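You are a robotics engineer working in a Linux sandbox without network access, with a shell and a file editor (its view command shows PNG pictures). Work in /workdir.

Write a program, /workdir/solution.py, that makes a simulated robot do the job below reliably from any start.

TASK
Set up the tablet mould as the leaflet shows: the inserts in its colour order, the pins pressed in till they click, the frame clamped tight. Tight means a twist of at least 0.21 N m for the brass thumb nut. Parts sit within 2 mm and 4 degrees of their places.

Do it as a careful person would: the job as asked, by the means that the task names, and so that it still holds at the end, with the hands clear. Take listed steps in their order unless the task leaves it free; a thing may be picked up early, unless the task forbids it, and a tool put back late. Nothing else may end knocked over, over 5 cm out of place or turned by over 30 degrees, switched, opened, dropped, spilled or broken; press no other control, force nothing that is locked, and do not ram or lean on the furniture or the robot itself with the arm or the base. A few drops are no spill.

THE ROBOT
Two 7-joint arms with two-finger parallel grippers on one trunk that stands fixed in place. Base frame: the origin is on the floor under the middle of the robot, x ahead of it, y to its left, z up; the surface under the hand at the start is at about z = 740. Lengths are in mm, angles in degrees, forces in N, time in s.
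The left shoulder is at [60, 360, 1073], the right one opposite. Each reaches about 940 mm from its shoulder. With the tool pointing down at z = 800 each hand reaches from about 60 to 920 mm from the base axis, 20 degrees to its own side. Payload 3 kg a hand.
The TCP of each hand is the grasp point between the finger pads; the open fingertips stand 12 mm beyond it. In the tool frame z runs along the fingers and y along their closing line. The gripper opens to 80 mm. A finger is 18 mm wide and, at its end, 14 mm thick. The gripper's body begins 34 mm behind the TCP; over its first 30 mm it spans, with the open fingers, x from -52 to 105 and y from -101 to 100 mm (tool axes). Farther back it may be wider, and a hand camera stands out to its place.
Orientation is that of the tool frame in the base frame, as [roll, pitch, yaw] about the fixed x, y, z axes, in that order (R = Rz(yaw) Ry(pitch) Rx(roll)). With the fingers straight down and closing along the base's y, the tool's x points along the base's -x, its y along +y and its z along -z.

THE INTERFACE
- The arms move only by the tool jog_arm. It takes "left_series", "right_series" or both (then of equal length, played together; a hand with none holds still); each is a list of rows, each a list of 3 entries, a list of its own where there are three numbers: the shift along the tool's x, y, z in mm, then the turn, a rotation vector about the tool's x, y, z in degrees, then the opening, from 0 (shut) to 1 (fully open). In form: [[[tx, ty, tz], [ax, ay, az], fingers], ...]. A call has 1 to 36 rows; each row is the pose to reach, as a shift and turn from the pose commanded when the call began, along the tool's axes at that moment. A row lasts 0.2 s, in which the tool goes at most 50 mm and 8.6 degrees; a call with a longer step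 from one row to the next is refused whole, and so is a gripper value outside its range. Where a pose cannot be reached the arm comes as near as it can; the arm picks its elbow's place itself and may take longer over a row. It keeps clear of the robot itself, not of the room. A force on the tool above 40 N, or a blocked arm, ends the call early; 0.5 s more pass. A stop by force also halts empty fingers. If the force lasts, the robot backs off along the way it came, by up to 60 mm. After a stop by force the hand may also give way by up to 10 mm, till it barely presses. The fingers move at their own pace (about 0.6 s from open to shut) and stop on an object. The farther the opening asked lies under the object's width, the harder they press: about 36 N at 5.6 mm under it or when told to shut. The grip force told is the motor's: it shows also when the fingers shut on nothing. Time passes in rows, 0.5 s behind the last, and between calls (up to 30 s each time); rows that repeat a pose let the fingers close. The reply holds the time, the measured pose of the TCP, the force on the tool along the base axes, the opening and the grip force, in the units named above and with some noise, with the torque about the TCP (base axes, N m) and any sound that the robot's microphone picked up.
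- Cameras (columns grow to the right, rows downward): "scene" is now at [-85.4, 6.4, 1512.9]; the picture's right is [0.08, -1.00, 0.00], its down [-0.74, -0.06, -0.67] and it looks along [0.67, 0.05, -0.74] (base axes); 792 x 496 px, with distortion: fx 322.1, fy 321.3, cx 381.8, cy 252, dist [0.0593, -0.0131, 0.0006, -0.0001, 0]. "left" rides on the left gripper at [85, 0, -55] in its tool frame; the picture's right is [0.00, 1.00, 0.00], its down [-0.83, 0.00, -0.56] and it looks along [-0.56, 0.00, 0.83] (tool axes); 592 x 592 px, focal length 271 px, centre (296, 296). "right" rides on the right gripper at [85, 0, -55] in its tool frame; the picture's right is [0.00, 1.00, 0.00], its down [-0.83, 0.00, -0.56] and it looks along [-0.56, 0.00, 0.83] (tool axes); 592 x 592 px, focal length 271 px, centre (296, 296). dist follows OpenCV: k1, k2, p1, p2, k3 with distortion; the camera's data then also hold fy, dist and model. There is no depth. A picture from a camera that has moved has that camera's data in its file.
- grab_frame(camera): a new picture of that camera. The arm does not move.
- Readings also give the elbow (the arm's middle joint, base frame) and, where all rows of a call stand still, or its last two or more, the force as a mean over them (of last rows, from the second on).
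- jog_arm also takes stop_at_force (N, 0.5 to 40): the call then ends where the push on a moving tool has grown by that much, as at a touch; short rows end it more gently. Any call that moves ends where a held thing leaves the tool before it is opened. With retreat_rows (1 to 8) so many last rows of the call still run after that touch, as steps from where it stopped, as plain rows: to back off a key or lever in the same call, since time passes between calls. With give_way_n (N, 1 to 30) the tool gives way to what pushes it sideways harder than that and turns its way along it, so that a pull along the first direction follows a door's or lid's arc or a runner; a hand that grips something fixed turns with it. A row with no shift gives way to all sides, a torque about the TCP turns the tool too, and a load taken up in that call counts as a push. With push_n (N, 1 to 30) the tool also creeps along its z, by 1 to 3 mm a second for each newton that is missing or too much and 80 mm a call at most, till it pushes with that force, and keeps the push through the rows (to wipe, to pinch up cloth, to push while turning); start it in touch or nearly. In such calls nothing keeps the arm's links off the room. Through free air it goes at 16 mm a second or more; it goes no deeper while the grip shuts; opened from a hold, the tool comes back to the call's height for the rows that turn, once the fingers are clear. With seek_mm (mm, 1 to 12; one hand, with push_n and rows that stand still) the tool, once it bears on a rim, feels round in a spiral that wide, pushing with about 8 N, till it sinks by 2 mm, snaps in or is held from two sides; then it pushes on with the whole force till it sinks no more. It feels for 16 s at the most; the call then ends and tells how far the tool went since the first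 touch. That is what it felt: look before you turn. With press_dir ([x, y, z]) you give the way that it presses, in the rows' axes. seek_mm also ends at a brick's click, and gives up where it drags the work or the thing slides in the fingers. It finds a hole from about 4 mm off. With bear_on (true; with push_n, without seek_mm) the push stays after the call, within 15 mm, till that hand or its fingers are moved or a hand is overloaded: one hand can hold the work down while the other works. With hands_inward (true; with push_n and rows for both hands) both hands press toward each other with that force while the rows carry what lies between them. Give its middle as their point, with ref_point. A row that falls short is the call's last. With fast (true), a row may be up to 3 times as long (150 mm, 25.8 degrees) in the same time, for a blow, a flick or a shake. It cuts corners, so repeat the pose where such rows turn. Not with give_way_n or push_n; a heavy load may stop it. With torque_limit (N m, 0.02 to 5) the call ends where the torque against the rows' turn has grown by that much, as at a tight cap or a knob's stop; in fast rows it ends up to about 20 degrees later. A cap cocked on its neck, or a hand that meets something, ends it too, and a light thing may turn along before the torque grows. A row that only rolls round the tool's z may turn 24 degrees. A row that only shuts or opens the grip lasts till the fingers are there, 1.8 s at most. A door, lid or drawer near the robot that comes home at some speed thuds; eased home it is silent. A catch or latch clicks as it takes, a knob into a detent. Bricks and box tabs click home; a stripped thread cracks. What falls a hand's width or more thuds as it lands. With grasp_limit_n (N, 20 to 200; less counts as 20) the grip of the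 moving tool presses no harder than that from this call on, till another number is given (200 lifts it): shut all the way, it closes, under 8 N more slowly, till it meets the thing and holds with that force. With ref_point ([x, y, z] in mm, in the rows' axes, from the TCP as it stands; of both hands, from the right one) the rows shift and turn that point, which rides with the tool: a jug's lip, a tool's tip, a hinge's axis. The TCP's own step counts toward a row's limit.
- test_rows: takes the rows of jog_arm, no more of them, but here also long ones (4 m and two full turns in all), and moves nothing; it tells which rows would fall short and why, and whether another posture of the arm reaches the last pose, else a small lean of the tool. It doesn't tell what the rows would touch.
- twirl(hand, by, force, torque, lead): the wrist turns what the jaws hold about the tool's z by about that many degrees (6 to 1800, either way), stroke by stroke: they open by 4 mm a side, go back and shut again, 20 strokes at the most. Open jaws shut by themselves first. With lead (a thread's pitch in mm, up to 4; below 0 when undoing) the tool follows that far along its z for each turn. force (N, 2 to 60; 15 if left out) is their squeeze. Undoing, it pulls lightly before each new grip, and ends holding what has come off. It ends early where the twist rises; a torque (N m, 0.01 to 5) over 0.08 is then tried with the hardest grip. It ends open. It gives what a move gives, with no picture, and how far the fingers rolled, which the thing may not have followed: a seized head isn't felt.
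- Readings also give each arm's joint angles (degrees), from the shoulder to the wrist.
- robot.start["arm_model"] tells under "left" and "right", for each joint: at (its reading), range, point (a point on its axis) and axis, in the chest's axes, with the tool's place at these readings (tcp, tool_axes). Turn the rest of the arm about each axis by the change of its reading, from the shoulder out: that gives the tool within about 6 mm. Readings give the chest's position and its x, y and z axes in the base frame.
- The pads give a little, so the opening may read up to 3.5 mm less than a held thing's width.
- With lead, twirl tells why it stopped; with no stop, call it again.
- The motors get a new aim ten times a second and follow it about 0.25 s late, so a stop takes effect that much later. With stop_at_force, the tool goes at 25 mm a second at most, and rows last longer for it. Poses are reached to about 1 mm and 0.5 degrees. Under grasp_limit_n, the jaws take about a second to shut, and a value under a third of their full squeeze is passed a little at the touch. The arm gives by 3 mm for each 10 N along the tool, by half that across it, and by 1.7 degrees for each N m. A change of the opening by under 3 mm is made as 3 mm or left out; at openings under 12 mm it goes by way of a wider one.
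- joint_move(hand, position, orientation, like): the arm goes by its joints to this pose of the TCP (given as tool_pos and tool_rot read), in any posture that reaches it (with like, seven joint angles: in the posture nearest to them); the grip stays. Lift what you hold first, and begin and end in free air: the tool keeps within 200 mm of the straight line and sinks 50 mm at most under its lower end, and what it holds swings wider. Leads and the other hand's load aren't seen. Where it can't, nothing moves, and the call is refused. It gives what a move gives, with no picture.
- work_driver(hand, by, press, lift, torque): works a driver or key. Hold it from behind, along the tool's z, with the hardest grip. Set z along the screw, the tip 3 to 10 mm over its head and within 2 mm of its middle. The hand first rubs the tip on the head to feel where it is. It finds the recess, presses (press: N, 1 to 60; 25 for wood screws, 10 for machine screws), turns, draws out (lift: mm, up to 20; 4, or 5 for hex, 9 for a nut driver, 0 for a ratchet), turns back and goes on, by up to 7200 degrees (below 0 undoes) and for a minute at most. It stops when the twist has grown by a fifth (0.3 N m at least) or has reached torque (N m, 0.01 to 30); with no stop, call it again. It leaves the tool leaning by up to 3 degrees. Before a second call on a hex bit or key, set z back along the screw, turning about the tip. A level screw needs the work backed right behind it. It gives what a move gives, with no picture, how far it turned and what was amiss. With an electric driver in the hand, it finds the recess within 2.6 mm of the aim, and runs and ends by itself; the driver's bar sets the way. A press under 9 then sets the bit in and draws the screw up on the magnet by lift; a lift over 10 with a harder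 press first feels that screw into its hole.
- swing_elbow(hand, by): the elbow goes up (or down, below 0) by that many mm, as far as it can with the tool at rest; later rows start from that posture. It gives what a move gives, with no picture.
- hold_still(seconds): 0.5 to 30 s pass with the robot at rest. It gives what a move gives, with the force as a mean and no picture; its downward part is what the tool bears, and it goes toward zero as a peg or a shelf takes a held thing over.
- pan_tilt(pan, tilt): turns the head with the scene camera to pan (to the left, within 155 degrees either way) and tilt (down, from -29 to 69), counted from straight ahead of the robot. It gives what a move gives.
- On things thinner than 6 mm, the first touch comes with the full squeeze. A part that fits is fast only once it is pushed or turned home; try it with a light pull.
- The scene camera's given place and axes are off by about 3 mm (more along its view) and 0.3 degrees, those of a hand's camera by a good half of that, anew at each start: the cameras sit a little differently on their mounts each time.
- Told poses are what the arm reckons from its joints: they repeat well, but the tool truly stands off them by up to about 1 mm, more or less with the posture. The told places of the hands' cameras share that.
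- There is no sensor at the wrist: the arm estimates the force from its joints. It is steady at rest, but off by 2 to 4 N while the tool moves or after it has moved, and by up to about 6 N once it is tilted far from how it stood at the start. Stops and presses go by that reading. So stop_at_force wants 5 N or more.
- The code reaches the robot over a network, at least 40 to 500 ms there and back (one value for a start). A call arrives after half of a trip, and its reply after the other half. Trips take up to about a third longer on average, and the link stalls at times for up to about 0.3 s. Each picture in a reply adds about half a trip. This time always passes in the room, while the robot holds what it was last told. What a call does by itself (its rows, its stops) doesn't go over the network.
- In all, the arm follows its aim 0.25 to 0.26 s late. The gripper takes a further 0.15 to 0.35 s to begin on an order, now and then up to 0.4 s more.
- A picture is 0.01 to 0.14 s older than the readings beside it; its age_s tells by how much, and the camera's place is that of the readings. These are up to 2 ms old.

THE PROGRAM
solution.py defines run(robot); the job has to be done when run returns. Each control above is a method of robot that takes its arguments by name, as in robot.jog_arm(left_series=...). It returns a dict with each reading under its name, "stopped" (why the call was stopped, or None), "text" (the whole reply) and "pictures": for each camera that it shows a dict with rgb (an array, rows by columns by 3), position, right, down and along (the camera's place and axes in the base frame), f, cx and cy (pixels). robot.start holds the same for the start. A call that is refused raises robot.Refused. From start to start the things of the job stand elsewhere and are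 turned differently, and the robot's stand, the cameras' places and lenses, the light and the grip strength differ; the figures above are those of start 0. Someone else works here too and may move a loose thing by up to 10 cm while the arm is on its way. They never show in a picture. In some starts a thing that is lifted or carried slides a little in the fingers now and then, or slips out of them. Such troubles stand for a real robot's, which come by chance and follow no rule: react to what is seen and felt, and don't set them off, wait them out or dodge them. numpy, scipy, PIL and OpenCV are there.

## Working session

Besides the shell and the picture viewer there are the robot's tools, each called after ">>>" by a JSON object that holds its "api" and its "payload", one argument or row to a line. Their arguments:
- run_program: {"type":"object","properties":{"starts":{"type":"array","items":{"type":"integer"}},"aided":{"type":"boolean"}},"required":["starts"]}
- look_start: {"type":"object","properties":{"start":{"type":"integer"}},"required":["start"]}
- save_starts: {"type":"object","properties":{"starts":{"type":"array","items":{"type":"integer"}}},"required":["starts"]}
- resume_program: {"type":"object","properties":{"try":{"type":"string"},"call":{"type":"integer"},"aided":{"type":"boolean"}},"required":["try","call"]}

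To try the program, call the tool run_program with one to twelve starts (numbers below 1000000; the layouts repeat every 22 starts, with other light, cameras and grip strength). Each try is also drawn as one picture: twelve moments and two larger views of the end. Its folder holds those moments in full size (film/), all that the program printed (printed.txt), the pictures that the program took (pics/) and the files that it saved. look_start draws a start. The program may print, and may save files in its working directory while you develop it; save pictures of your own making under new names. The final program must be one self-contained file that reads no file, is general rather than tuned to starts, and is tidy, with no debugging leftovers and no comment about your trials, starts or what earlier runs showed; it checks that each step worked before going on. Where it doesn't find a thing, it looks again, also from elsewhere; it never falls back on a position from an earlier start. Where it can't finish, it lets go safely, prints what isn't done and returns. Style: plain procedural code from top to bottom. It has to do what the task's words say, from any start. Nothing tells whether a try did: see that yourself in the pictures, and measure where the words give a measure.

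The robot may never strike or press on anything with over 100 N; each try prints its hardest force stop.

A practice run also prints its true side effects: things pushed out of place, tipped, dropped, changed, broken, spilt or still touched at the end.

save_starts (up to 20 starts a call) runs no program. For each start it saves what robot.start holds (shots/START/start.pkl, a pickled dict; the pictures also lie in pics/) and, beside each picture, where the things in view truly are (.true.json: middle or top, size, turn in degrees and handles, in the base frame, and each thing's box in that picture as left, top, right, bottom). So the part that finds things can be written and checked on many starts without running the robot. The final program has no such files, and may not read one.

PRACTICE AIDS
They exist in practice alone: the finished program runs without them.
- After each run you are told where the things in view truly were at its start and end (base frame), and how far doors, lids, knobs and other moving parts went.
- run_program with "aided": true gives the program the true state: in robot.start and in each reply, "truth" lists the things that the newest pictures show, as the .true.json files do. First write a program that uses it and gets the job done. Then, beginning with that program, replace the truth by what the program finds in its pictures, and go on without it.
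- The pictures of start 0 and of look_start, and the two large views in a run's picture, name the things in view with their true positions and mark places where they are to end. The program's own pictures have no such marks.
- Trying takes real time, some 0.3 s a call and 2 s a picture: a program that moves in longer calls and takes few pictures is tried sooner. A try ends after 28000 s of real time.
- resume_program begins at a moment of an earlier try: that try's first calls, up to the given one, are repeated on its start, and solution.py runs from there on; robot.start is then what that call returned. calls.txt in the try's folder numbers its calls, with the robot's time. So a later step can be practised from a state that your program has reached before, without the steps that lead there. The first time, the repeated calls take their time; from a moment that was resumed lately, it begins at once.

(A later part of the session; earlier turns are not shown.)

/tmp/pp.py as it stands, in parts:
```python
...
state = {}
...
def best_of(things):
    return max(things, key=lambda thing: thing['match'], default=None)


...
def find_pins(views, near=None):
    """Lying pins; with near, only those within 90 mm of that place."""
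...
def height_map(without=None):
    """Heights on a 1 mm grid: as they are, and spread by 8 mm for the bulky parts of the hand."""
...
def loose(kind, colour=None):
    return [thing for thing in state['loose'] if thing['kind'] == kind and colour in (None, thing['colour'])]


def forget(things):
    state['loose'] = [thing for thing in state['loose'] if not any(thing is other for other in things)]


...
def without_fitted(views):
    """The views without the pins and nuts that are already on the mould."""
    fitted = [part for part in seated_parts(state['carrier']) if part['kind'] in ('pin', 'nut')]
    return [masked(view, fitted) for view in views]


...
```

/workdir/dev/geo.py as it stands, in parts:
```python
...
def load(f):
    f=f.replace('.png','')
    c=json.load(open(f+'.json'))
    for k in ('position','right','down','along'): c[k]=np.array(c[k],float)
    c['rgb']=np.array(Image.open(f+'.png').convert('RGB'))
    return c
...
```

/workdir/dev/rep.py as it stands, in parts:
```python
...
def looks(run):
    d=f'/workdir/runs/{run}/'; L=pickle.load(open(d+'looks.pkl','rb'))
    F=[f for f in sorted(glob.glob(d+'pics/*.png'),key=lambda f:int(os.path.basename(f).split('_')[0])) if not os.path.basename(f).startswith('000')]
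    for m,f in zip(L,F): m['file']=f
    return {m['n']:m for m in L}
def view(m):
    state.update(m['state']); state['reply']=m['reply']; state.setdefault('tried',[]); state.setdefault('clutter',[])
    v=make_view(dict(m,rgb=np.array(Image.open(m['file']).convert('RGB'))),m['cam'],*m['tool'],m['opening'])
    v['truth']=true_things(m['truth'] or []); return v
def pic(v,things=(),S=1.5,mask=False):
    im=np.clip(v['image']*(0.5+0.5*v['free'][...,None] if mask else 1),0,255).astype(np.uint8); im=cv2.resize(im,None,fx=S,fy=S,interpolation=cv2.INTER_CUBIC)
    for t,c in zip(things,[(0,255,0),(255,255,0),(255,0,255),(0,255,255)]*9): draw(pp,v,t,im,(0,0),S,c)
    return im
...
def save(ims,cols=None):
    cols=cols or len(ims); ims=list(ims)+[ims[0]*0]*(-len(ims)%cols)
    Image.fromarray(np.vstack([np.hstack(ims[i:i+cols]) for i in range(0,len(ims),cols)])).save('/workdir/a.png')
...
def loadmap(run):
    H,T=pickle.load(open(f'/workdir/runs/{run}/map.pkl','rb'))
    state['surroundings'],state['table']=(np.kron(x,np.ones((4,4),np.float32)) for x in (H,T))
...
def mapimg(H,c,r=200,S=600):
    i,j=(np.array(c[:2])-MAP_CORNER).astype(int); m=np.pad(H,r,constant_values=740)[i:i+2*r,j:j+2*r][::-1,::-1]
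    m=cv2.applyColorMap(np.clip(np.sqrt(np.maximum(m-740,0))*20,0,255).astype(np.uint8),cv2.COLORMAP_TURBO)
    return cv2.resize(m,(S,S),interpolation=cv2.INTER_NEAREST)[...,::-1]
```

```bash
cd /workdir; cat dev/p3.py
```

```text
# ---------------------------------------------------------------- room for the hands

MAP_CORNER = np.array([300, -700])
MAP_SIZE = (900, 1400)
SHOULDER = np.array([60, 360, 1073])
DOWN = np.diag([-1.0, 1.0, -1.0])
# Palm, the box on its back, the camera and the wrist, in the tool frame.
HAND_BODY = np.vstack([part.reshape(-1, 3) for part in (
    grid((-22, -8, 8, 22), np.linspace(-100, 100, 15), (-35, -100)),
    grid((-52, -40), (-25, -8, 8, 25), (-42, -80)),
    grid((40, 56, 73, 85, 97, 109), (-20, -7, 7, 20), (-45, -83)),
    prism(ring(65, 16), -230, -150))])


def map_surroundings(views):
    """Heights of what is not part of the job, and where the table is.

    Standing leaflets show as paper that no picture sees through; they rise from their front edge.
    """
    cells = grid(*(start + 2 + np.arange(0, size, 4) for start, size in zip(MAP_CORNER, MAP_SIZE)), [TABLE])[:, :, 0]
    bare = np.zeros(cells.shape[:2], bool)
    paper, clutter = ~bare, ~bare
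    for view in views:
        image = cv2.GaussianBlur(view['image'], (0, 0), 1.2)
        uv = project(view, cells)
        rgb, seen = sample(image, uv), sample(view['free'], uv) > 0.9
        warmth = (rgb[..., 0] - rgb[..., 2]) / (rgb[..., 0] + rgb[..., 2] + 1)
        grey = np.ptp(rgb, axis=2) < 0.2 * rgb.max(2)
        bare |= seen & grey & (warmth < 0.03)
        paper &= ~seen | (grey & (warmth > 0.03))
        uv = project(view, cells + 10 * UP)
        rgb = sample(image, uv)
        clutter &= (sample(view['free'], uv) < 0.9) | (np.ptp(rgb, axis=2) > 0.25 * rgb.max(2))
    carrier = state['carrier']
    paper &= (cells[..., 0] > carrier['p'][0]) & (abs((cells - carrier['p']) @ carrier['R'])[..., :2] > (55, 175)).any(2)
    paper = cv2.morphologyEx(paper.astype(np.uint8), cv2.MORPH_OPEN, np.ones((13, 13)))
    behind = np.maximum.accumulate(cv2.dilate(paper, np.ones((5, 1))))
    heights = np.minimum(12 * np.cumsum(behind, 0), 275).astype(np.float32)
    state['clutter'] = [MAP_CORNER + 2 + 4 * blob for blob in blobs(clutter.T & (heights.T == 0), 25) if len(blob) < 250]
    table = cv2.morphologyEx(cv2.morphologyEx(bare.astype(np.uint8), cv2.MORPH_OPEN, np.ones((7, 7))),
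                             cv2.MORPH_CLOSE, np.ones((31, 31)))
    state['surroundings'], state['table'] = (np.kron(layer, np.ones((4, 4), np.float32))
                                             for layer in (heights + TABLE, table))


def account_for(things):
    """Strike the patches that these things explain off the list of strange objects."""
    known = np.array([(head_of(thing) if thing['kind'] == 'pin' else thing['p'])[:2] for thing in things])
    state['clutter'] = [patch for patch in state['clutter'] if norm(patch[:, None] - known).min() > 12]


def seated_parts(carrier):
    """What the carrier holds."""
    parts = [insert_seat(carrier, k, colour) for k, colour in carrier['filled'].items()]
    parts += [pin_seat(carrier, k) for k in carrier['pinned']]
    parts += [frame_seat(carrier)] * carrier['framed']
    return parts + [nut_seat(carrier, k, 4) for k in carrier['nuts']]


def solid(thing):
    """Points that span a thing."""
    if thing['kind'] == 'pin':
        return points(thing, np.vstack([PIN_HEAD, prism(ring(4.5, 6), 14, PIN_TIP)[:, [2, 0, 1]]]))
    if thing['kind'] == 'nut':
        return points(thing, NUT)
    top = SIZE[thing['kind']][2] / 2
    return points(thing, prism(OUTLINE[thing['kind']], -top, top))


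def footprint(P):
    return cv2.convexHull(P[:, :2].astype(np.float32))[:, 0]


def height_map(without=None):
    """Heights on a 1 mm grid: as they are, and spread by 8 mm for the bulky parts of the hand."""
    carrier = state['carrier']
    shapes = [(stud_top(carrier, k)[2], [ring(4.5, 8, *stud_top(carrier, k)[:2])]) for k in range(2)]
    shapes += [(TABLE + 22, [footprint((patch[:, None] + ring(2.8, 4)).reshape(-1, 2))]) for patch in state['clutter']]
    for thing in [carrier] + seated_parts(carrier) + [thing for thing in state['loose'] if thing is not without]:
        if thing['kind'] == 'pin':
            for first, last, radius in ((-26, -19, 7.5), (-19, -12, 7.5), (-12, 1, 4.5), (1, 14, 4.5), (14, 26, 3)):
                part = points(thing, prism(ring(radius, 12), first, last)[:, [2, 0, 1]])
                shapes.append((part[:, 2].max(), [footprint(part)]))
        elif thing['kind'] == 'frame':
            shapes.append((solid(thing)[:, 2].max(),
                           [points(thing, level(loop, 0))[:, :2] for loop in [OUTLINE['frame']] + WINDOWS]))
        else:
            shapes.append((solid(thing)[:, 2].max(), [footprint(solid(thing))]))
    heights = np.zeros(MAP_SIZE, np.float32)
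    for z, loops in sorted(shapes, key=lambda shape: shape[0]):
        cv2.fillPoly(heights, [np.round(16 * (loop - MAP_CORNER)[:, ::-1]).astype(np.int32) for loop in loops],
                     float(z), shift=4)
    heights = np.maximum(heights, state['surroundings'])
    return heights, cv2.dilate(heights, np.ones((17, 17)))


def clearance_map(room):
    """Minus the distance from each place to the nearest thing or edge of the table."""
    free = (room[0] < TABLE + 1) & (cv2.erode(state['table'], np.ones((31, 31))) > 0)
    return -cv2.distanceTransform(free.astype(np.uint8), cv2.DIST_L2, 5)


def headroom(heights, P):
    """How far the lowest of these points stays above what lies under it."""
    cell = np.clip(np.round(P[:, :2] - MAP_CORNER).astype(int), 0, np.array(MAP_SIZE) - 1)
    return (P[:, 2] - heights[cell[:, 0], cell[:, 1]]).min()


def finger_room(room, p, R, width, opening, margin):
    """Headroom of the fingers, grown by a margin, on their way from an opening down to a width."""
    inner, outer = width / 2 + 1, opening / 2 + margin
    across = np.linspace(-9 - margin, 9 + margin, 7)
    finger = np.vstack([grid(across, np.linspace(inner, outer + 14, 9), [12]).reshape(-1, 3),
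                        grid(across, [inner, outer + 8, outer + 16], [-6]).reshape(-1, 3),
                        grid(across, [outer + 21], [-20]).reshape(-1, 3)])
    return headroom(room[0], p + np.vstack([finger, finger * [1, -1, 1]]) @ R.T)


def body_clear(room, p, R):
    return headroom(room[1], p + HAND_BODY @ R.T) > 6


def attitude(yaw, lean=0, roll=0):
    """Fingers down. At yaw 0 the camera is on the robot's side; a positive lean lowers it."""
    return turn('z', yaw) @ DOWN @ turn('y', -lean) @ turn('x', roll)


def tilt_and_yaw(R):
    tilt = swing_onto(-UP, R[:, 2])
    return tilt, heading((matrix(-tilt) @ R @ DOWN)[:, 0])


def from_shoulder(hand, p):
    return p - SHOULDER * [1, SIDE[hand], 1]


def wrist_middle(hand, p, R):
    """The yaw at which the last joint stands in the middle of its range."""
    return heading(from_shoulder(hand, p - 210 * R[:, 2])) - 45 * SIDE[hand]


def spare_reach(hand, p, R):
    arm = from_shoulder(hand, p - 210 * R[:, 2])
    along = arm @ R[:, 2]
    return 719 - np.hypot(along, norm(arm - along * R[:, 2]) - 88)


def strain(hand, p, R):
    """0 for an easy pose, more near the arm's limits, inf beyond them."""
    reach = spare_reach(hand, p, R)
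    roll = abs(wrap(tilt_and_yaw(R)[1] - wrist_middle(hand, p, R)))
    if reach < 4 or roll > 157:
        return np.inf
    return max(0, 30 - reach) / 3 + max(0, roll - 135) / 4 + roll / 100


# ---------------------------------------------------------------- moving

TRANSIT = 860.0
EXACT = 0.62


def command(control, **arguments):
    state['reply'] = getattr(state['robot'], control)(**arguments)
    return state['reply']


def pose(hand):
    roll, pitch, yaw = state['reply'][hand + '_tool_rot']
    return np.array(state['reply'][hand + '_tool_pos'], float), turn('z', yaw) @ turn('y', pitch) @ turn('x', roll)


def way(hand, goals, step=45.0, swing=7.5):
    """Poses from the present one through the goals, turning the way that the wrist allows."""
    p0, R0 = pose(hand)
    tilt0, yaw0 = tilt_and_yaw(R0)
    wrist = wrist_middle(hand, p0, R0) + SIDE[hand] * (state['reply'][hand + '_joint angles'][6] + 45)
    yaw0 = wrist + wrap(yaw0 - wrist)
    poses = []
    for p1, R1 in goals:
        tilt1, yaw1 = tilt_and_yaw(R1)
        middle = wrist_middle(hand, p1, R1)
        yaw1 = yaw0 + wrap(yaw1 - yaw0) if abs(wrap(yaw1 - yaw0)) < 15 else middle + wrap(yaw1 - middle)
        count = int(np.ceil(max(norm(p1 - p0) / step, np.hypot(norm(tilt1 - tilt0), yaw1 - yaw0) / swing, 1)))
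        poses += [(p0 + (p1 - p0) * t, matrix(tilt0 + (tilt1 - tilt0) * t) @ attitude(yaw0 + (yaw1 - yaw0) * t))
                  for t in np.arange(1, count + 1) / count]
        p0, tilt0, yaw0 = p1, tilt1, yaw1
    return poses


def series(hand, poses):
    """Rows for these poses, in whole steps of the arm's resolution: 1 mm and half a degree."""
    p0, R0 = pose(hand)
    rows, last = [], np.zeros(3)
    for p, R in poses:
        short = rotvec(R @ R0.T)
        last = min(short, short * (1 - 360 / max(norm(short), 1e-6)), key=lambda turned: norm(turned - last))
        rows.append([(np.round(p - p0) @ R0).tolist(), (np.round(2 * last) / 2 @ R0).tolist(), state['opening'][hand] / 80])
    return {hand + '_series': rows}


def in_reach(hand, *goals):
    reply = state['robot'].test_rows(**series(hand, way(hand, goals, 200, 40)))
    return 'fall short' not in reply['text']


def follow(hand, poses, **options):
    """Go through the poses; tells whether no stop came between."""
    poses = poses + poses[-1:]
    for first in range(0, len(poses), 23):
        if command('jog_arm', **series(hand, poses[first:first + 23]), **options)['stopped']:
            return False
    return True


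def move(hand, *goals, step=45.0, within=3.0):
    """Go through the goals in free air and come to rest at the last."""
    p, R = goals[-1]
    for _ in range(3):
        if not follow(hand, way(hand, goals, step)):
            raise RuntimeError(f"the {hand} hand was stopped: {state['reply']['stopped']}")
        miss = max(abs(pose(hand)[0] - p).max(), 2 * abs(rotvec(R @ pose(hand)[1].T)).max())
        if miss < within:
            return
        goals = goals[-1:]
    if miss > 3:
        raise RuntimeError(f'the {hand} hand falls short')


def rise(hand, z=TRANSIT):
    p, R = pose(hand)
    if p[2] < z - 2:
        move(hand, (at_height(p, z), R), step=25, within=12)


def travel(hand, p, R):
    """Go up, across and down to a pose, drawing back from tall things on the way. Loads are carried low."""
    room = height_map()
    p0, R0 = pose(hand)
    load = state['held'].get(hand)
    body = np.vstack([HAND_BODY, grid([0], (-50, 0, 50), [12])[0, :, 0]] + ([solid(load)] if load else []))
    routes = [(z, 0, 14) for z in np.arange(790, TRANSIT, 10) if load]
    for z, back, margin in routes + [(TRANSIT, back, 5) for back in (0, 50, 100, 150, 220)]:
        first, last = at_height(p0, max(p0[2], z)), at_height(p, max(p[2], z))
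        across = [(first, R0), (first - [back, 0, 0], R0), (last - [back, 0, 0], R), (last, R)][::1 if back else 3]
        poses = [(q, S) for q, S in way(hand, across, 20) if min(norm((q - p0)[:2]), norm((q - p)[:2])) > 15
                 or min(norm(rotvec(S.T @ R0)), norm(rotvec(S.T @ R))) > 5]
        if all(headroom(room[1], q + body @ S.T) > margin and (q + body @ S.T)[:, 2].min() > TABLE + 2 * margin
               and spare_reach(hand, q, S) > 0 for q, S in poses):
            break
    move(hand, *across[int(p0[2] > z - 2):], *([(p, R)] if p[2] < z else []), step=30 if load else 45)


def park(hand):
    p = np.array([400.0, 500 * SIDE[hand], 940])
    if norm(pose(hand)[0] - p) > 20:
        travel(hand, p, attitude(0))


def unwind(hand):
    """Bring an arm whose shoulder has wound up back to the posture of the start."""
    joints = state['reply'][hand + '_joint angles']
    if max(abs(joints[0]), abs(joints[2])) < 80:
        return
    park(hand)
    try:
        command('joint_move', hand=hand, position=list(state['reply'][hand + '_tool_pos']), orientation=[180, 0, 180],
                like=list(state['robot'].start[hand + '_joint angles']))
    except state['robot'].Refused as trouble:
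        print(f'The {hand} arm keeps its posture: {trouble}')


def lower(hand, p, R, force=10):
    """Come down gently; tells whether the hand got there without meeting anything."""
    near = way(hand, [(p + 8 * UP, R)], 5) if pose(hand)[0][2] > p[2] + 9 else []
    last = [(p + z * UP, R) for z in np.arange(min(6, pose(hand)[0][2] - p[2] - 2), 0, -2)]
    return follow(hand, near + last + [(p, R)], stop_at_force=force) or pose(hand)[0][2] < p[2] + 1.5


def set_fingers(hand, opening):
    """Open or shut the fingers; gives the width at which they stand."""
    state['opening'][hand] = float(np.clip(opening, 0, 80))
    return command('jog_arm', **series(hand, [pose(hand)]))[hand + '_gripper_width']


def touch_pose(top, R):
    """The pose in which the lowest part of the fingertips touches a place."""
    p = top - R @ [9 * R[2, 0] / -0.7, 0, 12]
    return at_height(p, top[2] + 9 * abs(R[2, 0]) - 12 * R[2, 2]), R


def push_down(hand, force, rows=6, **options):
    """Press straight down. Gives the height reached and what was heard."""
    down = (-UP @ pose(hand)[1]).tolist()
    reply = command('jog_arm', **series(hand, [pose(hand)] * rows), push_n=force, press_dir=down, **options)
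    return pose(hand)[0][2], str(reply.get('heard', ''))


# ---------------------------------------------------------------- looking

def held_thing(hand):
    """What a hand holds, in the base frame."""
    p, R = pose(hand)
    thing = state['held'][hand]
    return dict(thing, p=p + R @ thing['p'], R=R @ thing['R'])


def hold(hand, thing):
    p, R = pose(hand)
    state['held'][hand] = dict(thing, p=(thing['p'] - p) @ R, R=R.T @ thing['R'])


def look(hand):
    picture = state['robot'].grab_frame(camera=hand)['pictures'][hand]
    return make_view(picture, hand, *pose(hand), state['reply'][hand + '_gripper_width'])


def masked(view, things):
    """The view without the pixels that these things cover."""
    view = dict(view, free=view['free'].copy())
    for thing in things:
        hide(view, solid(thing))
    return view


def hide_fingers(view, hand):
    """The view without the pixels that the other hand's fingertips cover."""
    p, R = pose(hand)
    inner = state['reply'][hand + '_gripper_width'] / 2
    for side in (1, -1):
        hide(view, p + grid((-9, 9), side * (inner + np.array([0, 14])), (-20, 12)).reshape(-1, 3) @ R.T)
    return view


def look_at(hand, target, swing=0, height=TRANSIT):
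    """A close picture of a place, from as nearly above it as reach and room allow."""
    room = height_map()
    outward = from_shoulder(hand, target) * [1, 1, 0]
    R = attitude(heading(outward) / 2 + swing)
    for back in range(0, 400, 15):
        p = at_height(target - 15 * R[:, 0] - back * outward / norm(outward), height)
        if (spare_reach(hand, p, R) > 15 and body_clear(room, p, R) and finger_room(room, p, R, 0, 80, 8) > 10
                and in_reach(hand, (p, R))):
            break
    if hand not in state['held']:
        state['opening'][hand] = 80
    travel(hand, p, R)
    return look(hand)


def nearest_hand(p):
    return min(SIDE, key=lambda hand: norm(from_shoulder(hand, p)))


def overview(shift):
    """Pictures of the whole table from both hands, taken above the leaflets."""
    views = []
    for hand in SIDE:
        rise(hand)
    for stops in (((430, 420), (430, -120)), ((450, 130), (470, -370))):
        for hand in ('left', 'right')[::1 if stops[0][1] > 300 else -1]:
            x, y = stops[hand == 'right']
            if hand not in state['held']:
                state['opening'][hand] = 80
            move(hand, (np.array([x + shift[0], y + shift[1], 1010.0]), attitude(shift[2], 15)))
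        for hand in SIDE:
            views.append(masked(look(hand), [held_thing(hand)] if hand in state['held'] else []))
    return views
```

```bash
cd /workdir; cat /tmp/x2.py; echo -----; cat /tmp/v.py; echo -----; cat dev/rep.py; echo ----; cat dev/dbg.py; cat /tmp/sub.py; cat dev/build.sh dev/lg.sh
```

```text
_fh = free_hands
def _torque_test():
    carrier = state['carrier']
    for k in range(2):
        hand = nearest_hand(stud_top(carrier, k)); park(OTHER[hand]); state['opening'][hand] = 44
        home = nut_seat(carrier, k)['p']; R = attitude(wrist_middle(hand, home, DOWN))
        def yaw():
            r = state['robot'].r.grab_frame(camera=hand)
            return [u['yaw'] for u in r['truth'] if 'thumb nut' in u['name'] and norm(np.array(u['centre']) - home) < 10]
        travel(hand, home + 28 * UP, R); move(hand, (home + 28 * UP, R), within=EXACT); lower(hand, home + 8 * UP, R); set_fingers(hand, 0)
        rob = state['robot'].r; out = [rob.hold_still(seconds=0.5)[hand + '_ft_torque'][2]]; y = [yaw()]
        for sign, n in ((1, 8), (-1, 16), (1, 4))[k:]:
            for i in range(n):
                r = rob.jog_arm(**{hand + '_series': [[[0, 0, 0], [0, 0, sign * 1.0], 0]] * 3}); out.append(r[hand + '_ft_torque'][2])
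                if r.get('heard'): out.append(r['heard'])
            y.append(yaw()); out.append('|')
        state['reply'] = r
        _log('TORQUE', k, out, y, r[hand + '_finger_force'])
        set_fingers(hand, 44); rise(hand)
def free_hands():
    _fh()
    if len(state['carrier']['nuts']) == 2 and _sys._getframe(1).f_code.co_name == 'run': _torque_test()
-----
exec(open('/workdir/dev/rep.py').read())
L=looks('020_start1'); ns=[n for n in L if 312<n<=318]; vs=[view(L[n]) for n in ns]; loadmap('020_start1')
pin=best_of(find_pins(without_fitted(vs),np.array([678,-98,746]))); forget(loose('pin')); state['loose'].append(pin)
t=time.time();print([showg(g) for g in itertools.islice(grasps([pin],lambda h,held:None),3)],time.time()-t)
pp.park=lambda h:None; pp.in_reach=lambda h,*g:print(h,g[1][0],g[2][0],tilt_and_yaw(g[1][1])) or 1/0
try: drag(pin)
except ZeroDivisionError: print(time.time()-t)
-----
import sys,os,glob,pickle,time; sys.path.insert(0,'/workdir/dev')
os.system('cat /workdir/dev/p[1-5].py > /tmp/pp.py'); sys.path.insert(0,'/tmp')
from data import *; import pp; from pp import *
np.set_printoptions(precision=1,suppress=True,linewidth=190)
def looks(run):
    d=f'/workdir/runs/{run}/'; L=pickle.load(open(d+'looks.pkl','rb'))
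    F=[f for f in sorted(glob.glob(d+'pics/*.png'),key=lambda f:int(os.path.basename(f).split('_')[0])) if not os.path.basename(f).startswith('000')]
    for m,f in zip(L,F): m['file']=f
    return {m['n']:m for m in L}
def view(m):
    state.update(m['state']); state['reply']=m['reply']; state.setdefault('tried',[]); state.setdefault('clutter',[])
    v=make_view(dict(m,rgb=np.array(Image.open(m['file']).convert('RGB'))),m['cam'],*m['tool'],m['opening'])
    v['truth']=true_things(m['truth'] or []); return v
def pic(v,things=(),S=1.5,mask=False):
    im=np.clip(v['image']*(0.5+0.5*v['free'][...,None] if mask else 1),0,255).astype(np.uint8); im=cv2.resize(im,None,fx=S,fy=S,interpolation=cv2.INTER_CUBIC)
    for t,c in zip(things,[(0,255,0),(255,255,0),(255,0,255),(0,255,255)]*9): draw(pp,v,t,im,(0,0),S,c)
    return im
def crop(v,t,things,r=45,S=300):
    c=project(v,t['p']); rad=v['f']*r/((t['p']-v['C'])@v['M'][2]); o=c-rad; s=S/(2*rad)
    im=cv2.warpAffine(np.clip(v['image'],0,255).astype(np.uint8),np.array([[s,0,-(o[0]-.5)*s-.5],[0,s,-(o[1]-.5)*s-.5]]),(S,S),flags=cv2.INTER_CUBIC)
    for u,c in zip(things,[(0,255,0),(255,255,0),(255,0,255),(0,255,255)]*9): draw(pp,v,u,im,o,s,c)
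    return im
def save(ims,cols=None):
    cols=cols or len(ims); ims=list(ims)+[ims[0]*0]*(-len(ims)%cols)
    Image.fromarray(np.vstack([np.hstack(ims[i:i+cols]) for i in range(0,len(ims),cols)])).save('/workdir/a.png')
def truth(v,t):
    c=[u for u in v['truth'] if u['kind']==t['kind'] and u['colour']==t['colour']]
    return min(c,key=lambda u:norm(u['p']-t['p'])) if c else None
def loadmap(run):
    H,T=pickle.load(open(f'/workdir/runs/{run}/map.pkl','rb'))
    state['surroundings'],state['table']=(np.kron(x,np.ones((4,4),np.float32)) for x in (H,T))
def showg(g):
    if not g: return 'NONE'
    t,y=tilt_and_yaw(g['R'])
    return f"{g['hand'][0]} {g['p']} cost {g['cost']:.1f} st {g['held']['station']} w{g['held']['width']} op {g['opening']:.0f} tilt {t} yaw {y:.0f} "+('direct tilt %.0f'%norm(tilt_and_yaw(g['goal'][1])[0]) if g['goal'] else 'RELAY')
def mapimg(H,c,r=200,S=600):
    i,j=(np.array(c[:2])-MAP_CORNER).astype(int); m=np.pad(H,r,constant_values=740)[i:i+2*r,j:j+2*r][::-1,::-1]
    m=cv2.applyColorMap(np.clip(np.sqrt(np.maximum(m-740,0))*20,0,255).astype(np.uint8),cv2.COLORMAP_TURBO)
    return cv2.resize(m,(S,S),interpolation=cv2.INTER_NEAREST)[...,::-1]
----


# ================= debug
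import pickle as _pk, time as _tm, copy as _cp, sys as _sys, traceback as _tb
np.set_printoptions(precision=1, suppress=True, linewidth=200)
_L = {'n': 0, 'truth': [], 'looks': [], 'depth': 0, 'f': None, 't': 0}
_NAMES={'carrier':('carrier',None),'clamp':('frame',None),'pin block':('block','wood'),'arched':('insert','pink'),'pointed':('insert','blue'),'oval':('insert','green'),'oblong':('insert','purple'),'thumb nut':('nut','brass'),'core pin':('pin','red')}
def _log(*a):
    if _L['f'] is None: _L['f'] = open('log.txt', 'w')
    print('%4d %6.1f' % (_L['n'], _L['t']), '  ' * _L['depth'], *a, file=_L['f'], flush=True)
def _err(t):
    if t is None: return 'None'
    s = '%s%s h%.0f s%.0f m%.2f' % (t['kind'], t['p'], heading(t['R'][:, 0]), np.degrees(np.arcsin(np.clip(t['R'][2, 0], -1, 1))), t.get('match', 0))
    if t['kind'] != 'pin' and t['R'][2, 2] < 0.99: s += ' T%.0f' % np.degrees(np.arccos(max(t['R'][2, 2], -1)))
    c = []
    for u in _L['truth'] or []:
        for k, (kind, col) in _NAMES.items():
            if 'yaw' in u and k in u['name'] and 'leaflet' not in u['name'] and kind == t['kind'] and col == t['colour']:
                p = np.array(u['centre'], float)
                if kind == 'carrier': p[2] -= 16
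                c.append((norm(p - t['p']), p, u))
    if c:
        d, p, u = min(c, key=lambda x: x[0])
        s += ' ERR%s' % (t['p'] - p)
        if t['kind'] == 'pin': s += ' tilt%s' % u['tilt']
        else: s += ' dy%.1f tilt%s' % ((heading(t['R'][:, 0]) - u['yaw']) % 180 - 90, u['tilt'])
    return s
class _Robot:
    def __init__(s, r): s.r = r; s.start = r.start; s.Refused = r.Refused
    def __getattr__(s, name):
        def f(**kw):
            _L['n'] += 1
            try: r = getattr(s.r, name)(**kw)
            except s.r.Refused as e:
                _log('REFUSED', name, e); raise
            _L['t'] = r.get('time_s', _L['t'])
            opts = {k: v for k, v in kw.items() if 'series' not in k and k != 'press_dir'}
            if name == 'grab_frame':
                _L['truth'] = r.get('truth'); h = kw['camera']
                m = {k: v for k, v in r['pictures'][h].items() if k != 'rgb'}
                fr = _sys._getframe(); callers = []
                while fr: callers.append(fr.f_code.co_name); fr = fr.f_back
                _L['looks'].append(dict(m, n=_L['n'], cam=h, tool=pose(h), other=pose(OTHER[h]), opening=state['reply'][h + '_gripper_width'], truth=_L['truth'], callers=callers,
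                                        state=_cp.deepcopy({k: state[k] for k in ('held', 'carrier', 'loose', 'mount', 'gain', 'clutter') if k in state}), reply={k: v for k, v in state['reply'].items() if k not in ('pictures', 'text', 'truth')}))
                _pk.dump(_L['looks'], open('looks.pkl', 'wb'))
                _log('pic', h)
            elif name == 'test_rows':
                if 'fall short' in r['text']: _log('test_rows', r['text'][:200].replace('\n', ' '))
            else:
                h = kw.get('hand') or ('left' if 'left_series' in kw else 'right')
                t, y = tilt_and_yaw(turn('z', r[h + '_tool_rot'][2]) @ turn('y', r[h + '_tool_rot'][1]) @ turn('x', r[h + '_tool_rot'][0]))
                if name == 'joint_move': _log('joints', state['reply'][h + '_joint angles'], r[h + '_joint angles'])
                ex = {k: r[k] for k in r if k in ('heard', 'fingers rolled', 'strokes') or 'first touch' in k}
                _log('.', name[:3], h[0], len(kw.get(h + '_series', '')), np.array(r[h + '_tool_pos']), 'y%.1f t%.1f' % (y, norm(t)), 'F', np.array(r[h + '_contact_force']), 'w', r[h + '_gripper_width'], opts or '', ex or '', (r['stopped'] or '')[:150], ('Tz %s' % r[h + '_ft_torque'][2]) if name == 'twirl' else '')
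            return r
        return f
def _wrap(name, after=None, before=None):
    f = globals()[name]
    def g(*a, **k):
        if before: _log(name, before(*a))
        _L['depth'] += bool(before); t0 = _tm.process_time()
        try: r = f(*a, **k)
        except Exception as e:
            _log('!!', name, repr(e)[:150]); raise
        finally: _L['depth'] -= bool(before)
        if after: _log('=', name, after(r, *a), 'cpu%.1f' % (_tm.process_time() - t0))
        return r
    globals()[name] = g
def _g(g):
    if not g: return 'NONE'
    t, y = tilt_and_yaw(g['R'])
    return f"{g['hand']} {g['p']} cost {g['cost']:.1f} st {g['held']['station']} op {g['opening']:.0f} tilt {norm(t):.0f} yaw {y:.0f} " + ('direct' if g['goal'] else 'RELAY')
def _sv(r, *a):
    _pk.dump((state['surroundings'][::4, ::4], state['table'][::4, ::4]), open('map.pkl', 'wb'))
    return '\n        '.join([str(state['mount'])] + [_err(t) for t in [state['carrier']] + state['loose']])
_wrap('survey', _sv, lambda *a: a)
_wrap('close_look', lambda r, *a: _err(r), lambda h, t: (h, _err(t)))
_wrap('locate', lambda r, t, v, *a: (r, _err(t), '%.2f' % match(t, v)))
_wrap('measure_hold', lambda r, h, v: (_err(held_thing(h)), state['held'][h]['p']))
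_wrap('find_carrier', lambda r: _err(state['carrier']))
_wrap('choose', lambda r, *a: _g(r))
_wrap('inspect', lambda r, *a: _err(r[0]))
_wrap('press_on', lambda r, *a: r, lambda *a: '')
_wrap('line_up', lambda r, *a: r[0], lambda *a: '')
_wrap('read_order', lambda r, *a: r)
_wrap('cavity_lead', lambda r, *a: '%.2f' % r)
_wrap('hole_lead', lambda r, *a: '%.2f' % r)
_wrap('tighten', lambda r, *a: r, lambda *a: a)
for _n in ('take', 'lay_down', 'hand_over', 'turn_over', 'follow_leads', 'drag', 'clear_around', 'free_hands', 'set_pin', 'set_frame'): _wrap(_n, None, lambda *a: '')
for _n in ('set_insert', 'press_pin', 'start_nut', 'draw_near'): _wrap(_n, None, lambda *a: a)
_run = run
def run(robot):
    try: _run(_Robot(robot))
    except Exception:
        _log(_tb.format_exc()); print(_tb.format_exc()[-600:])
    print('t', _L['t'], 'calls', _L['n'], 'pics', len(_L['looks']))
def sub(f,*pairs):
    f='/workdir/dev/'+f; s=open(f).read()
    for a,b in pairs:
        assert s.count(a)==1,(f,a,s.count(a))
        s=s.replace(a,b)
    open(f,'w').write(s)
def between(f,a,b,new):
    f='/workdir/dev/'+f; s=open(f).read(); i=s.index(a); j=s.index(b,i) if b else len(s)
    open(f,'w').write(s[:i]+new+s[j:])
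#!/bin/sh
cd /workdir; cat dev/p[1-5].py > /tmp/pp.py
if [ "$1" = final ]; then cp /tmp/pp.py solution.py; else cat /tmp/pp.py dev/dbg.py $1 > solution.py; fi
python3 -c "import ast;ast.parse(open('/workdir/solution.py').read())" && python3 -c "import sys;sys.path.insert(0,'/workdir');import solution"; rm -rf __pycache__
#!/bin/sh
# brief log: run from to
awk -v a=${2:-0} -v b=${3:-99999} '$1+0>=a && $1+0<=b && $1 ~ /^[0-9]+$/' /workdir/runs/$1/log.txt | grep -v ' pic ' | awk '!/\. jog/ || /push_n|stopped/' | sed -e 's/np.float64//g; s/np.True_/T/; s/np.False_/F/; s/ cpu0\.[0-9]//; s/  */ /g; s/; the commanded.*//; s/the left tool went since the first touch/went/; s/the right tool went since the first touch/went/; s/stopped in row//' | cut -c1-${W:-200}
```

```bash
cd /workdir; for r in 021_start1 021_start2 021_start7; do echo == $r; grep -n -i -E "twirl|Trouble|torque asked" runs/$r/log.txt | cut -c1-260 | tail -22; done
```

```text
== 021_start1
711: 535 1282.5    . twi r 0 [584.4 -94.5 799.4] y0.6 t0.3 F [-1.1  0.1  0.2] w 40.8 {'hand': 'right', 'by': 900, 'lead': 1.25, 'torque': 0.32, 'force': 40} {'fingers rolled': 441.0, 'strokes': 5} the twist at the wrist rose to the torque asked for Tz 0.14
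723: 544 1329.1    . twi l 0 [587.6 208.2 800.6] y-153.6 t0.6 F [-0.5  0.1 -1.4] w 42.0 {'hand': 'left', 'by': 900, 'lead': 1.25, 'torque': 0.32, 'force': 40} {'fingers rolled': 362.0, 'strokes': 4} the twist at the wrist rose to the torque asked for Tz 0.1
733: 551 1357.6    . twi r 0 [583.6 -94.3 800. ] y11.8 t0.2 F [-0.1  1.4 -0.9] w 42.0 {'hand': 'right', 'by': 900, 'lead': 1.25, 'torque': 0.32, 'force': 40} {'fingers rolled': 1.0, 'strokes': 2} the twist at the wrist rose to the torque asked for Tz -0.02
== 021_start2
676: 532 1051.2    . twi r 0 [ 781.4 -116.2  799.8] y12.9 t0.4 F [-0.6 -1.2  0.6] w 42.2 {'hand': 'right', 'by': 900, 'lead': 1.25, 'torque': 0.32, 'force': 40} {'fingers rolled': 422.0, 'strokes': 5} the twist at the wrist rose to the torque asked for Tz 0.01
686: 539 1094.9    . twi l 0 [794.2 186.6 799.8] y178.2 t0.6 F [-0.2 -0.2 -0.8] w 42.2 {'hand': 'left', 'by': 900, 'lead': 1.25, 'torque': 0.32, 'force': 40} {'fingers rolled': 378.0, 'strokes': 4} the twist at the wrist rose to the torque asked for Tz -0.1
698: 548 1137.5    . twi r 0 [ 781.3 -116.1  799.7] y63.9 t0.4 F [ 0.1 -1.   0.4] w 42.5 {'hand': 'right', 'by': 900, 'lead': 1.25, 'torque': 0.32, 'force': 40} {'fingers rolled': 113.0, 'strokes': 4} the twist at the wrist rose to the torque asked for Tz 0.01
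709: 556 1164.6    . twi l 0 [794.  186.6 800.2] y-38.1 t0.2 F [0.3 0.6 0.2] w 42.2 {'hand': 'left', 'by': 900, 'lead': 1.25, 'torque': 0.32, 'force': 40} {'fingers rolled': 22.0, 'strokes': 2} the twist at the wrist rose to the torque asked for Tz 0.04
== 021_start7
745: 581 1158.6    . twi l 0 [778.3 292.5 798.5] y-46.8 t0.1 F [ 2.  -1.   1.1] w 41.2 {'hand': 'left', 'by': 900, 'lead': 1.25, 'torque': 0.32, 'force': 40} {'fingers rolled': 441.0, 'strokes': 5} the twist at the wrist rose to the torque asked for Tz -0.21
756: 589 1211.5    . twi r 0 [767.6  -8.3 800.2] y57.5 t0.2 F [ 0.6 -1.2 -0.4] w 41.2 {'hand': 'right', 'by': 900, 'lead': 1.25, 'torque': 0.32, 'force': 40} {'fingers rolled': 359.0, 'strokes': 5} the twist at the wrist rose to the torque asked for Tz 0.1
766: 596 1236.5    . twi l 0 [778.1 293.3 798.4] y-11.4 t0.1 F [ 0.3 -0.3  1.3] w 41.2 {'hand': 'left', 'by': 900, 'lead': 1.25, 'torque': 0.32, 'force': 40} {'fingers rolled': 2.0, 'strokes': 2} the twist at the wrist rose to the torque asked for Tz -0.05
```

```bash
cd /workdir; ls runs/021_start1 | head -20; tail -5 runs/021_start1/printed.txt; python3 -c "
import pickle
L=pickle.load(open('runs/021_start1/looks.pkl','rb'))
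for u in L[-1]['truth']:
    if 'nut' in u['name'] or 'clamp' in u['name']: print(u)
"; grep -n -E "^NUT|^SIZE|'nut'" dev/p1.py | head -12; W=200 dev/lg.sh 021_start4 | tail -42
```

```text
calls.txt
film
film.png
log.txt
looks.pkl
map.pkl
pics
printed.txt
solution.py
Trouble: the pink insert has moved
Trouble: the left hand was stopped: stopped in row 11 (left hand): the held thing left the tool; the commanded pose is now the measured one
The mould is set up: pink, blue, green, purple
t 1472.7 calls 568 pics 113
{'name': 'clamp frame', 'centre': [585.0, 57.0, 777.0], 'size': [326.0, 86.0, 10.0], 'yaw': -90.0, 'tilt': 0, 'foot_top_z': [772.0, 782.0]}
{'name': 'brass thumb nut', 'centre': [587.0, 208.0, 790.0], 'size': [28.0, 27.0, 16.0], 'yaw': 27.0, 'tilt': 0, 'foot_top_z': [782.0, 798.0]}
{'name': 'brass thumb nut', 'centre': [584.0, -94.0, 790.0], 'size': [28.0, 27.0, 16.0], 'yaw': -132.0, 'tilt': 0, 'foot_top_z': [782.0, 798.0]}
24:SIZE = {'carrier': (99, 335, 22), 'frame': (86, 326, 10), 'block': (45, 160, 20),
25:        'insert': (74, 52, 18), 'nut': (28, 28, 16), 'pin': (52, 15, 15)}
116:           'nut': ring(13.6, 20)}
122:NUT = np.vstack([prism(OUTLINE['nut'], -4, 8), level(ring(8, 12), -8)])
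266:    if kind == 'nut':
440:    height = (SIZE['frame'][2] + SIZE['nut'][2]) / 2 + gap
441:    return {'kind': 'nut', 'colour': 'brass', 'R': carrier['R'], 'p': points(frame_seat(carrier), [0, STUDS[k], height])}
 341 526.5 !! clear_around RuntimeError('there is no way to take the red pin')
 341 526.5 !! set_pin RuntimeError('there is no way to take the red pin')
 341 526.5 free_hands 
 341 526.5 survey ((70, 20, 0),)
 349 538.8 = survey {'left': array([-0.8, 1.5, 1. ]), 'right': array([ 2.8, -0.2, -2.2])}
 349 538.8 set_pin 
 349 538.8 close_look ('right', 'pin[851.2 -52.2 746.8] h60 s-5 m0.81 ERR[0.2 0.8 0.8] tilt84')
 356 559.6 = locate (True, 'carrier[730.6 68.6 751. ] h3 s0 m0.90 ERR[-0.4 -1.4 0. ] dy-0.3 tilt0', '0.89')
 356 559.6 = close_look pin[850.4 -52.9 747.1] h62 s-2 m0.79 ERR[-0.6 0.1 1.1] tilt84
 356 559.6 = choose NONE cpu2.0
 356 559.6 clear_around 
 356 559.6 drag 
 356 559.6 !! drag RuntimeError('there is no way to take the red pin')
 356 559.6 !! clear_around RuntimeError('there is no way to take the red pin')
 356 559.6 !! set_pin RuntimeError('there is no way to take the red pin')
 356 559.6 free_hands 
 356 559.6 survey ((0, 0, 0),)
 364 572.5 = survey {'left': array([-0.8, 1.5, 1. ]), 'right': array([ 2.8, -0.2, -2.2])}
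 364 572.5 set_pin 
 364 572.5 close_look ('right', 'pin[850.7 -52.4 747.2] h58 s-5 m0.82 ERR[-0.3 0.6 1.2] tilt84')
 371 592.9 = locate (True, 'carrier[730.8 68.4 751. ] h3 s0 m0.90 ERR[-0.2 -1.6 0. ] dy-0.4 tilt0', '0.89')
 371 592.9 = close_look pin[850.6 -53.1 746.9] h61 s-2 m0.79 ERR[-0.4 -0.1 0.9] tilt84
 371 592.9 = choose NONE cpu2.8
 371 592.9 clear_around 
 371 592.9 drag 
 371 592.9 !! drag RuntimeError('there is no way to take the red pin')
 371 592.9 !! clear_around RuntimeError('there is no way to take the red pin')
 371 592.9 !! set_pin RuntimeError('there is no way to take the red pin')
 371 592.9 free_hands 
 371 592.9 survey ((40, -50, 12),)
 379 606.0 = survey {'left': array([-0.8, 1.5, 1. ]), 'right': array([ 2.8, -0.2, -2.2])}
 379 606.0 set_pin 
 379 606.0 close_look ('right', 'pin[848.1 -51.6 748.7] h59 s-6 m0.84 ERR[-2.9 1.4 2.7] tilt84')
 386 626.6 = locate (True, 'carrier[730.9 68.3 751. ] h3 s0 m0.88 ERR[-0.1 -1.7 0. ] dy-0.3 tilt0', '0.89')
 386 626.6 = close_look pin[850.7 -53.5 747.3] h61 s-2 m0.78 ERR[-0.3 -0.5 1.3] tilt84
 386 626.6 = choose NONE cpu2.1
 386 626.6 clear_around 
 386 626.6 drag 
 386 626.6 !! drag RuntimeError('there is no way to take the red pin')
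 386 626.6 !! clear_around RuntimeError('there is no way to take the red pin')
 386 626.6 !! set_pin RuntimeError('there is no way to take the red pin')
 386 626.6 free_hands 
```

```bash
cd /workdir; cat > /tmp/v.py <<'E'
exec(open('/workdir/dev/rep.py').read())
L=looks('021_start4'); ns=[n for n in L if 349<n<=356]; vs=[view(L[n]) for n in ns]; loadmap('021_start4')
pin=best_of(find_pins(without_fitted(vs),np.array([851,-53,746]))); forget(loose('pin')); state['loose'].append(pin)
H=height_map()[0]
print([ (t['kind'],t['p']) for t in state['loose']], state['carrier']['pinned'])
print(H[851-300-60:851-300+90:6,700-53])
save([mapimg(H,pin['p']),cv2.resize(pic(vs[0],[pin]),(600,600))])
for u in L[ns[0]]['truth']:
    if 'leaflet' in u['name'] or 'block' in u['name']: print(u)
E
python3 /tmp/v.py
```

```text
[('block', array([ 619.8, -235.5,  750. ])), ('frame', array([605.8,  45.2, 744.5])), ('nut', array([ 723.8, -196.4,  748. ])), ('nut', array([ 850.4, -293.9,  748. ])), ('pin', array([850.8, -53.1, 746.6]))] [0, 1, 3]
[740.  740.  740.  740.  740.  740.  740.  740.  740.  740.  751.6 740.  740.  740.  740.  740.  740.  752.  764.  788.  800.  824.  836.  860.  872. ]
{'name': 'tablet mould leaflet', 'centre': [999.0, 46.0, 873.0], 'size': [420.0, 193.0, 265.0], 'yaw': -94.0, 'tilt': 0, 'foot_top_z': [740.0, 1005.0]}
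{'name': 'pin block', 'centre': [620.0, -235.0, 750.0], 'size': [160.0, 45.0, 20.0], 'yaw': -90.0, 'tilt': 0, 'foot_top_z': [740.0, 760.0]}
```

View /workdir/a.png

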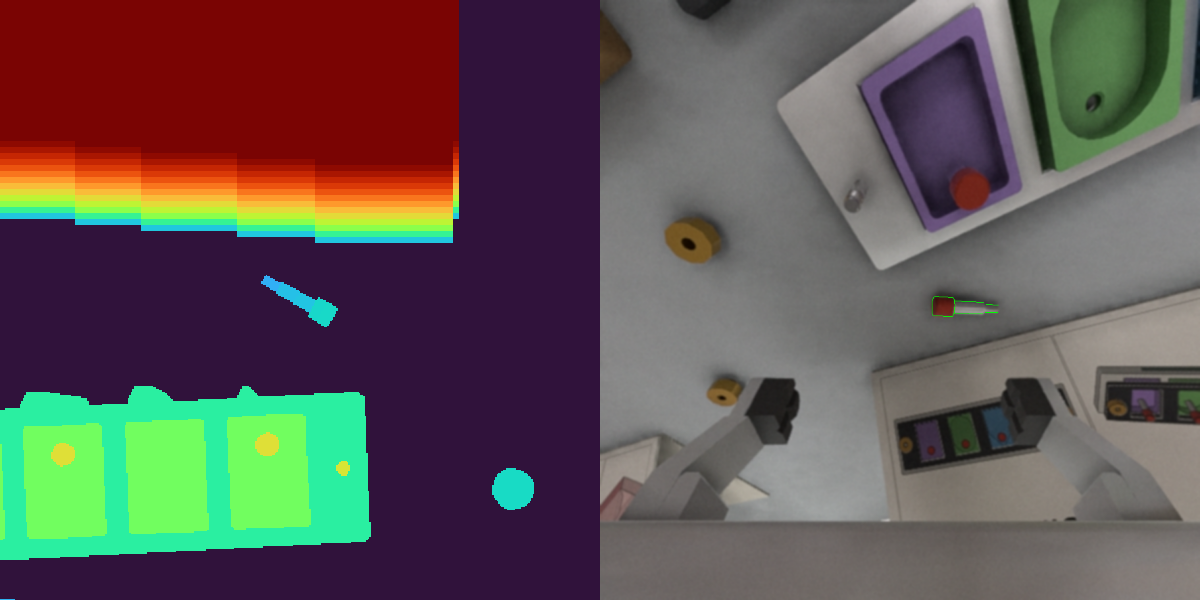

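```bash
cd /workdir; python3 - <<'E'
import json,glob,collections
S=collections.Counter()
for s in range(22):
    seen={}
    for f in glob.glob(f'shots/{s}/pics/*.true.json'):
        d=json.load(open(f)); d=d if isinstance(d,list) else d.get('things',d)
        for u in d:
            if isinstance(u,dict) and 'size' in u and u['size'][2]>45 and 'carrier' not in u['name']: seen[u['name']]=u
    print(s,[(k[:22],[int(x) for x in u['centre'][:2]],[int(x) for x in u['size']],int(u['yaw'])) for k,u in seen.items()])
E
```

```text
0 [('core pin', [509, -49], [15, 15, 52], -161), ('tablet mould leaflet', [929, 45], [420, 193, 265], -84)]
1 [('core pin', [572, -276], [15, 15, 52], -126)]
2 [('core pin', [599, -172], [15, 15, 52], 152)]
3 [('core pin', [745, -199], [15, 15, 52], 68)]
4 [('core pin', [554, -247], [15, 15, 52], -112)]
5 [('core pin', [696, -147], [15, 15, 52], 135)]
6 [('core pin', [720, -243], [15, 15, 52], -175)]
7 [('core pin', [643, 48], [15, 15, 52], -74)]
8 [('core pin', [658, -113], [15, 15, 52], -165)]
9 [('core pin', [614, -209], [15, 15, 52], -95)]
10 [('core pin', [541, -340], [15, 15, 52], 10), ('tablet mould leaflet', [896, 60], [420, 193, 265], -73)]
11 [('core pin', [610, -189], [15, 15, 52], 102)]
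12 [('core pin', [492, -228], [15, 15, 52], 21), ('tablet mould leaflet', [867, 209], [420, 193, 265], -90)]
13 [('core pin', [766, -91], [15, 15, 52], 158)]
14 [('core pin', [453, -233], [15, 15, 52], -80), ('tablet mould leaflet', [887, 175], [420, 193, 265], -87)]
15 [('core pin', [552, -70], [15, 15, 52], 128)]
16 [('core pin', [460, -155], [15, 15, 52], -105)]
17 [('core pin', [721, -90], [15, 15, 52], 171)]
18 [('core pin', [642, -51], [15, 15, 52], -81)]
19 [('core pin', [597, -236], [15, 15, 52], -118)]
20 [('core pin', [748, -187], [15, 15, 52], -130)]
21 [('core pin', [617, -9], [15, 15, 52], 173)]
```

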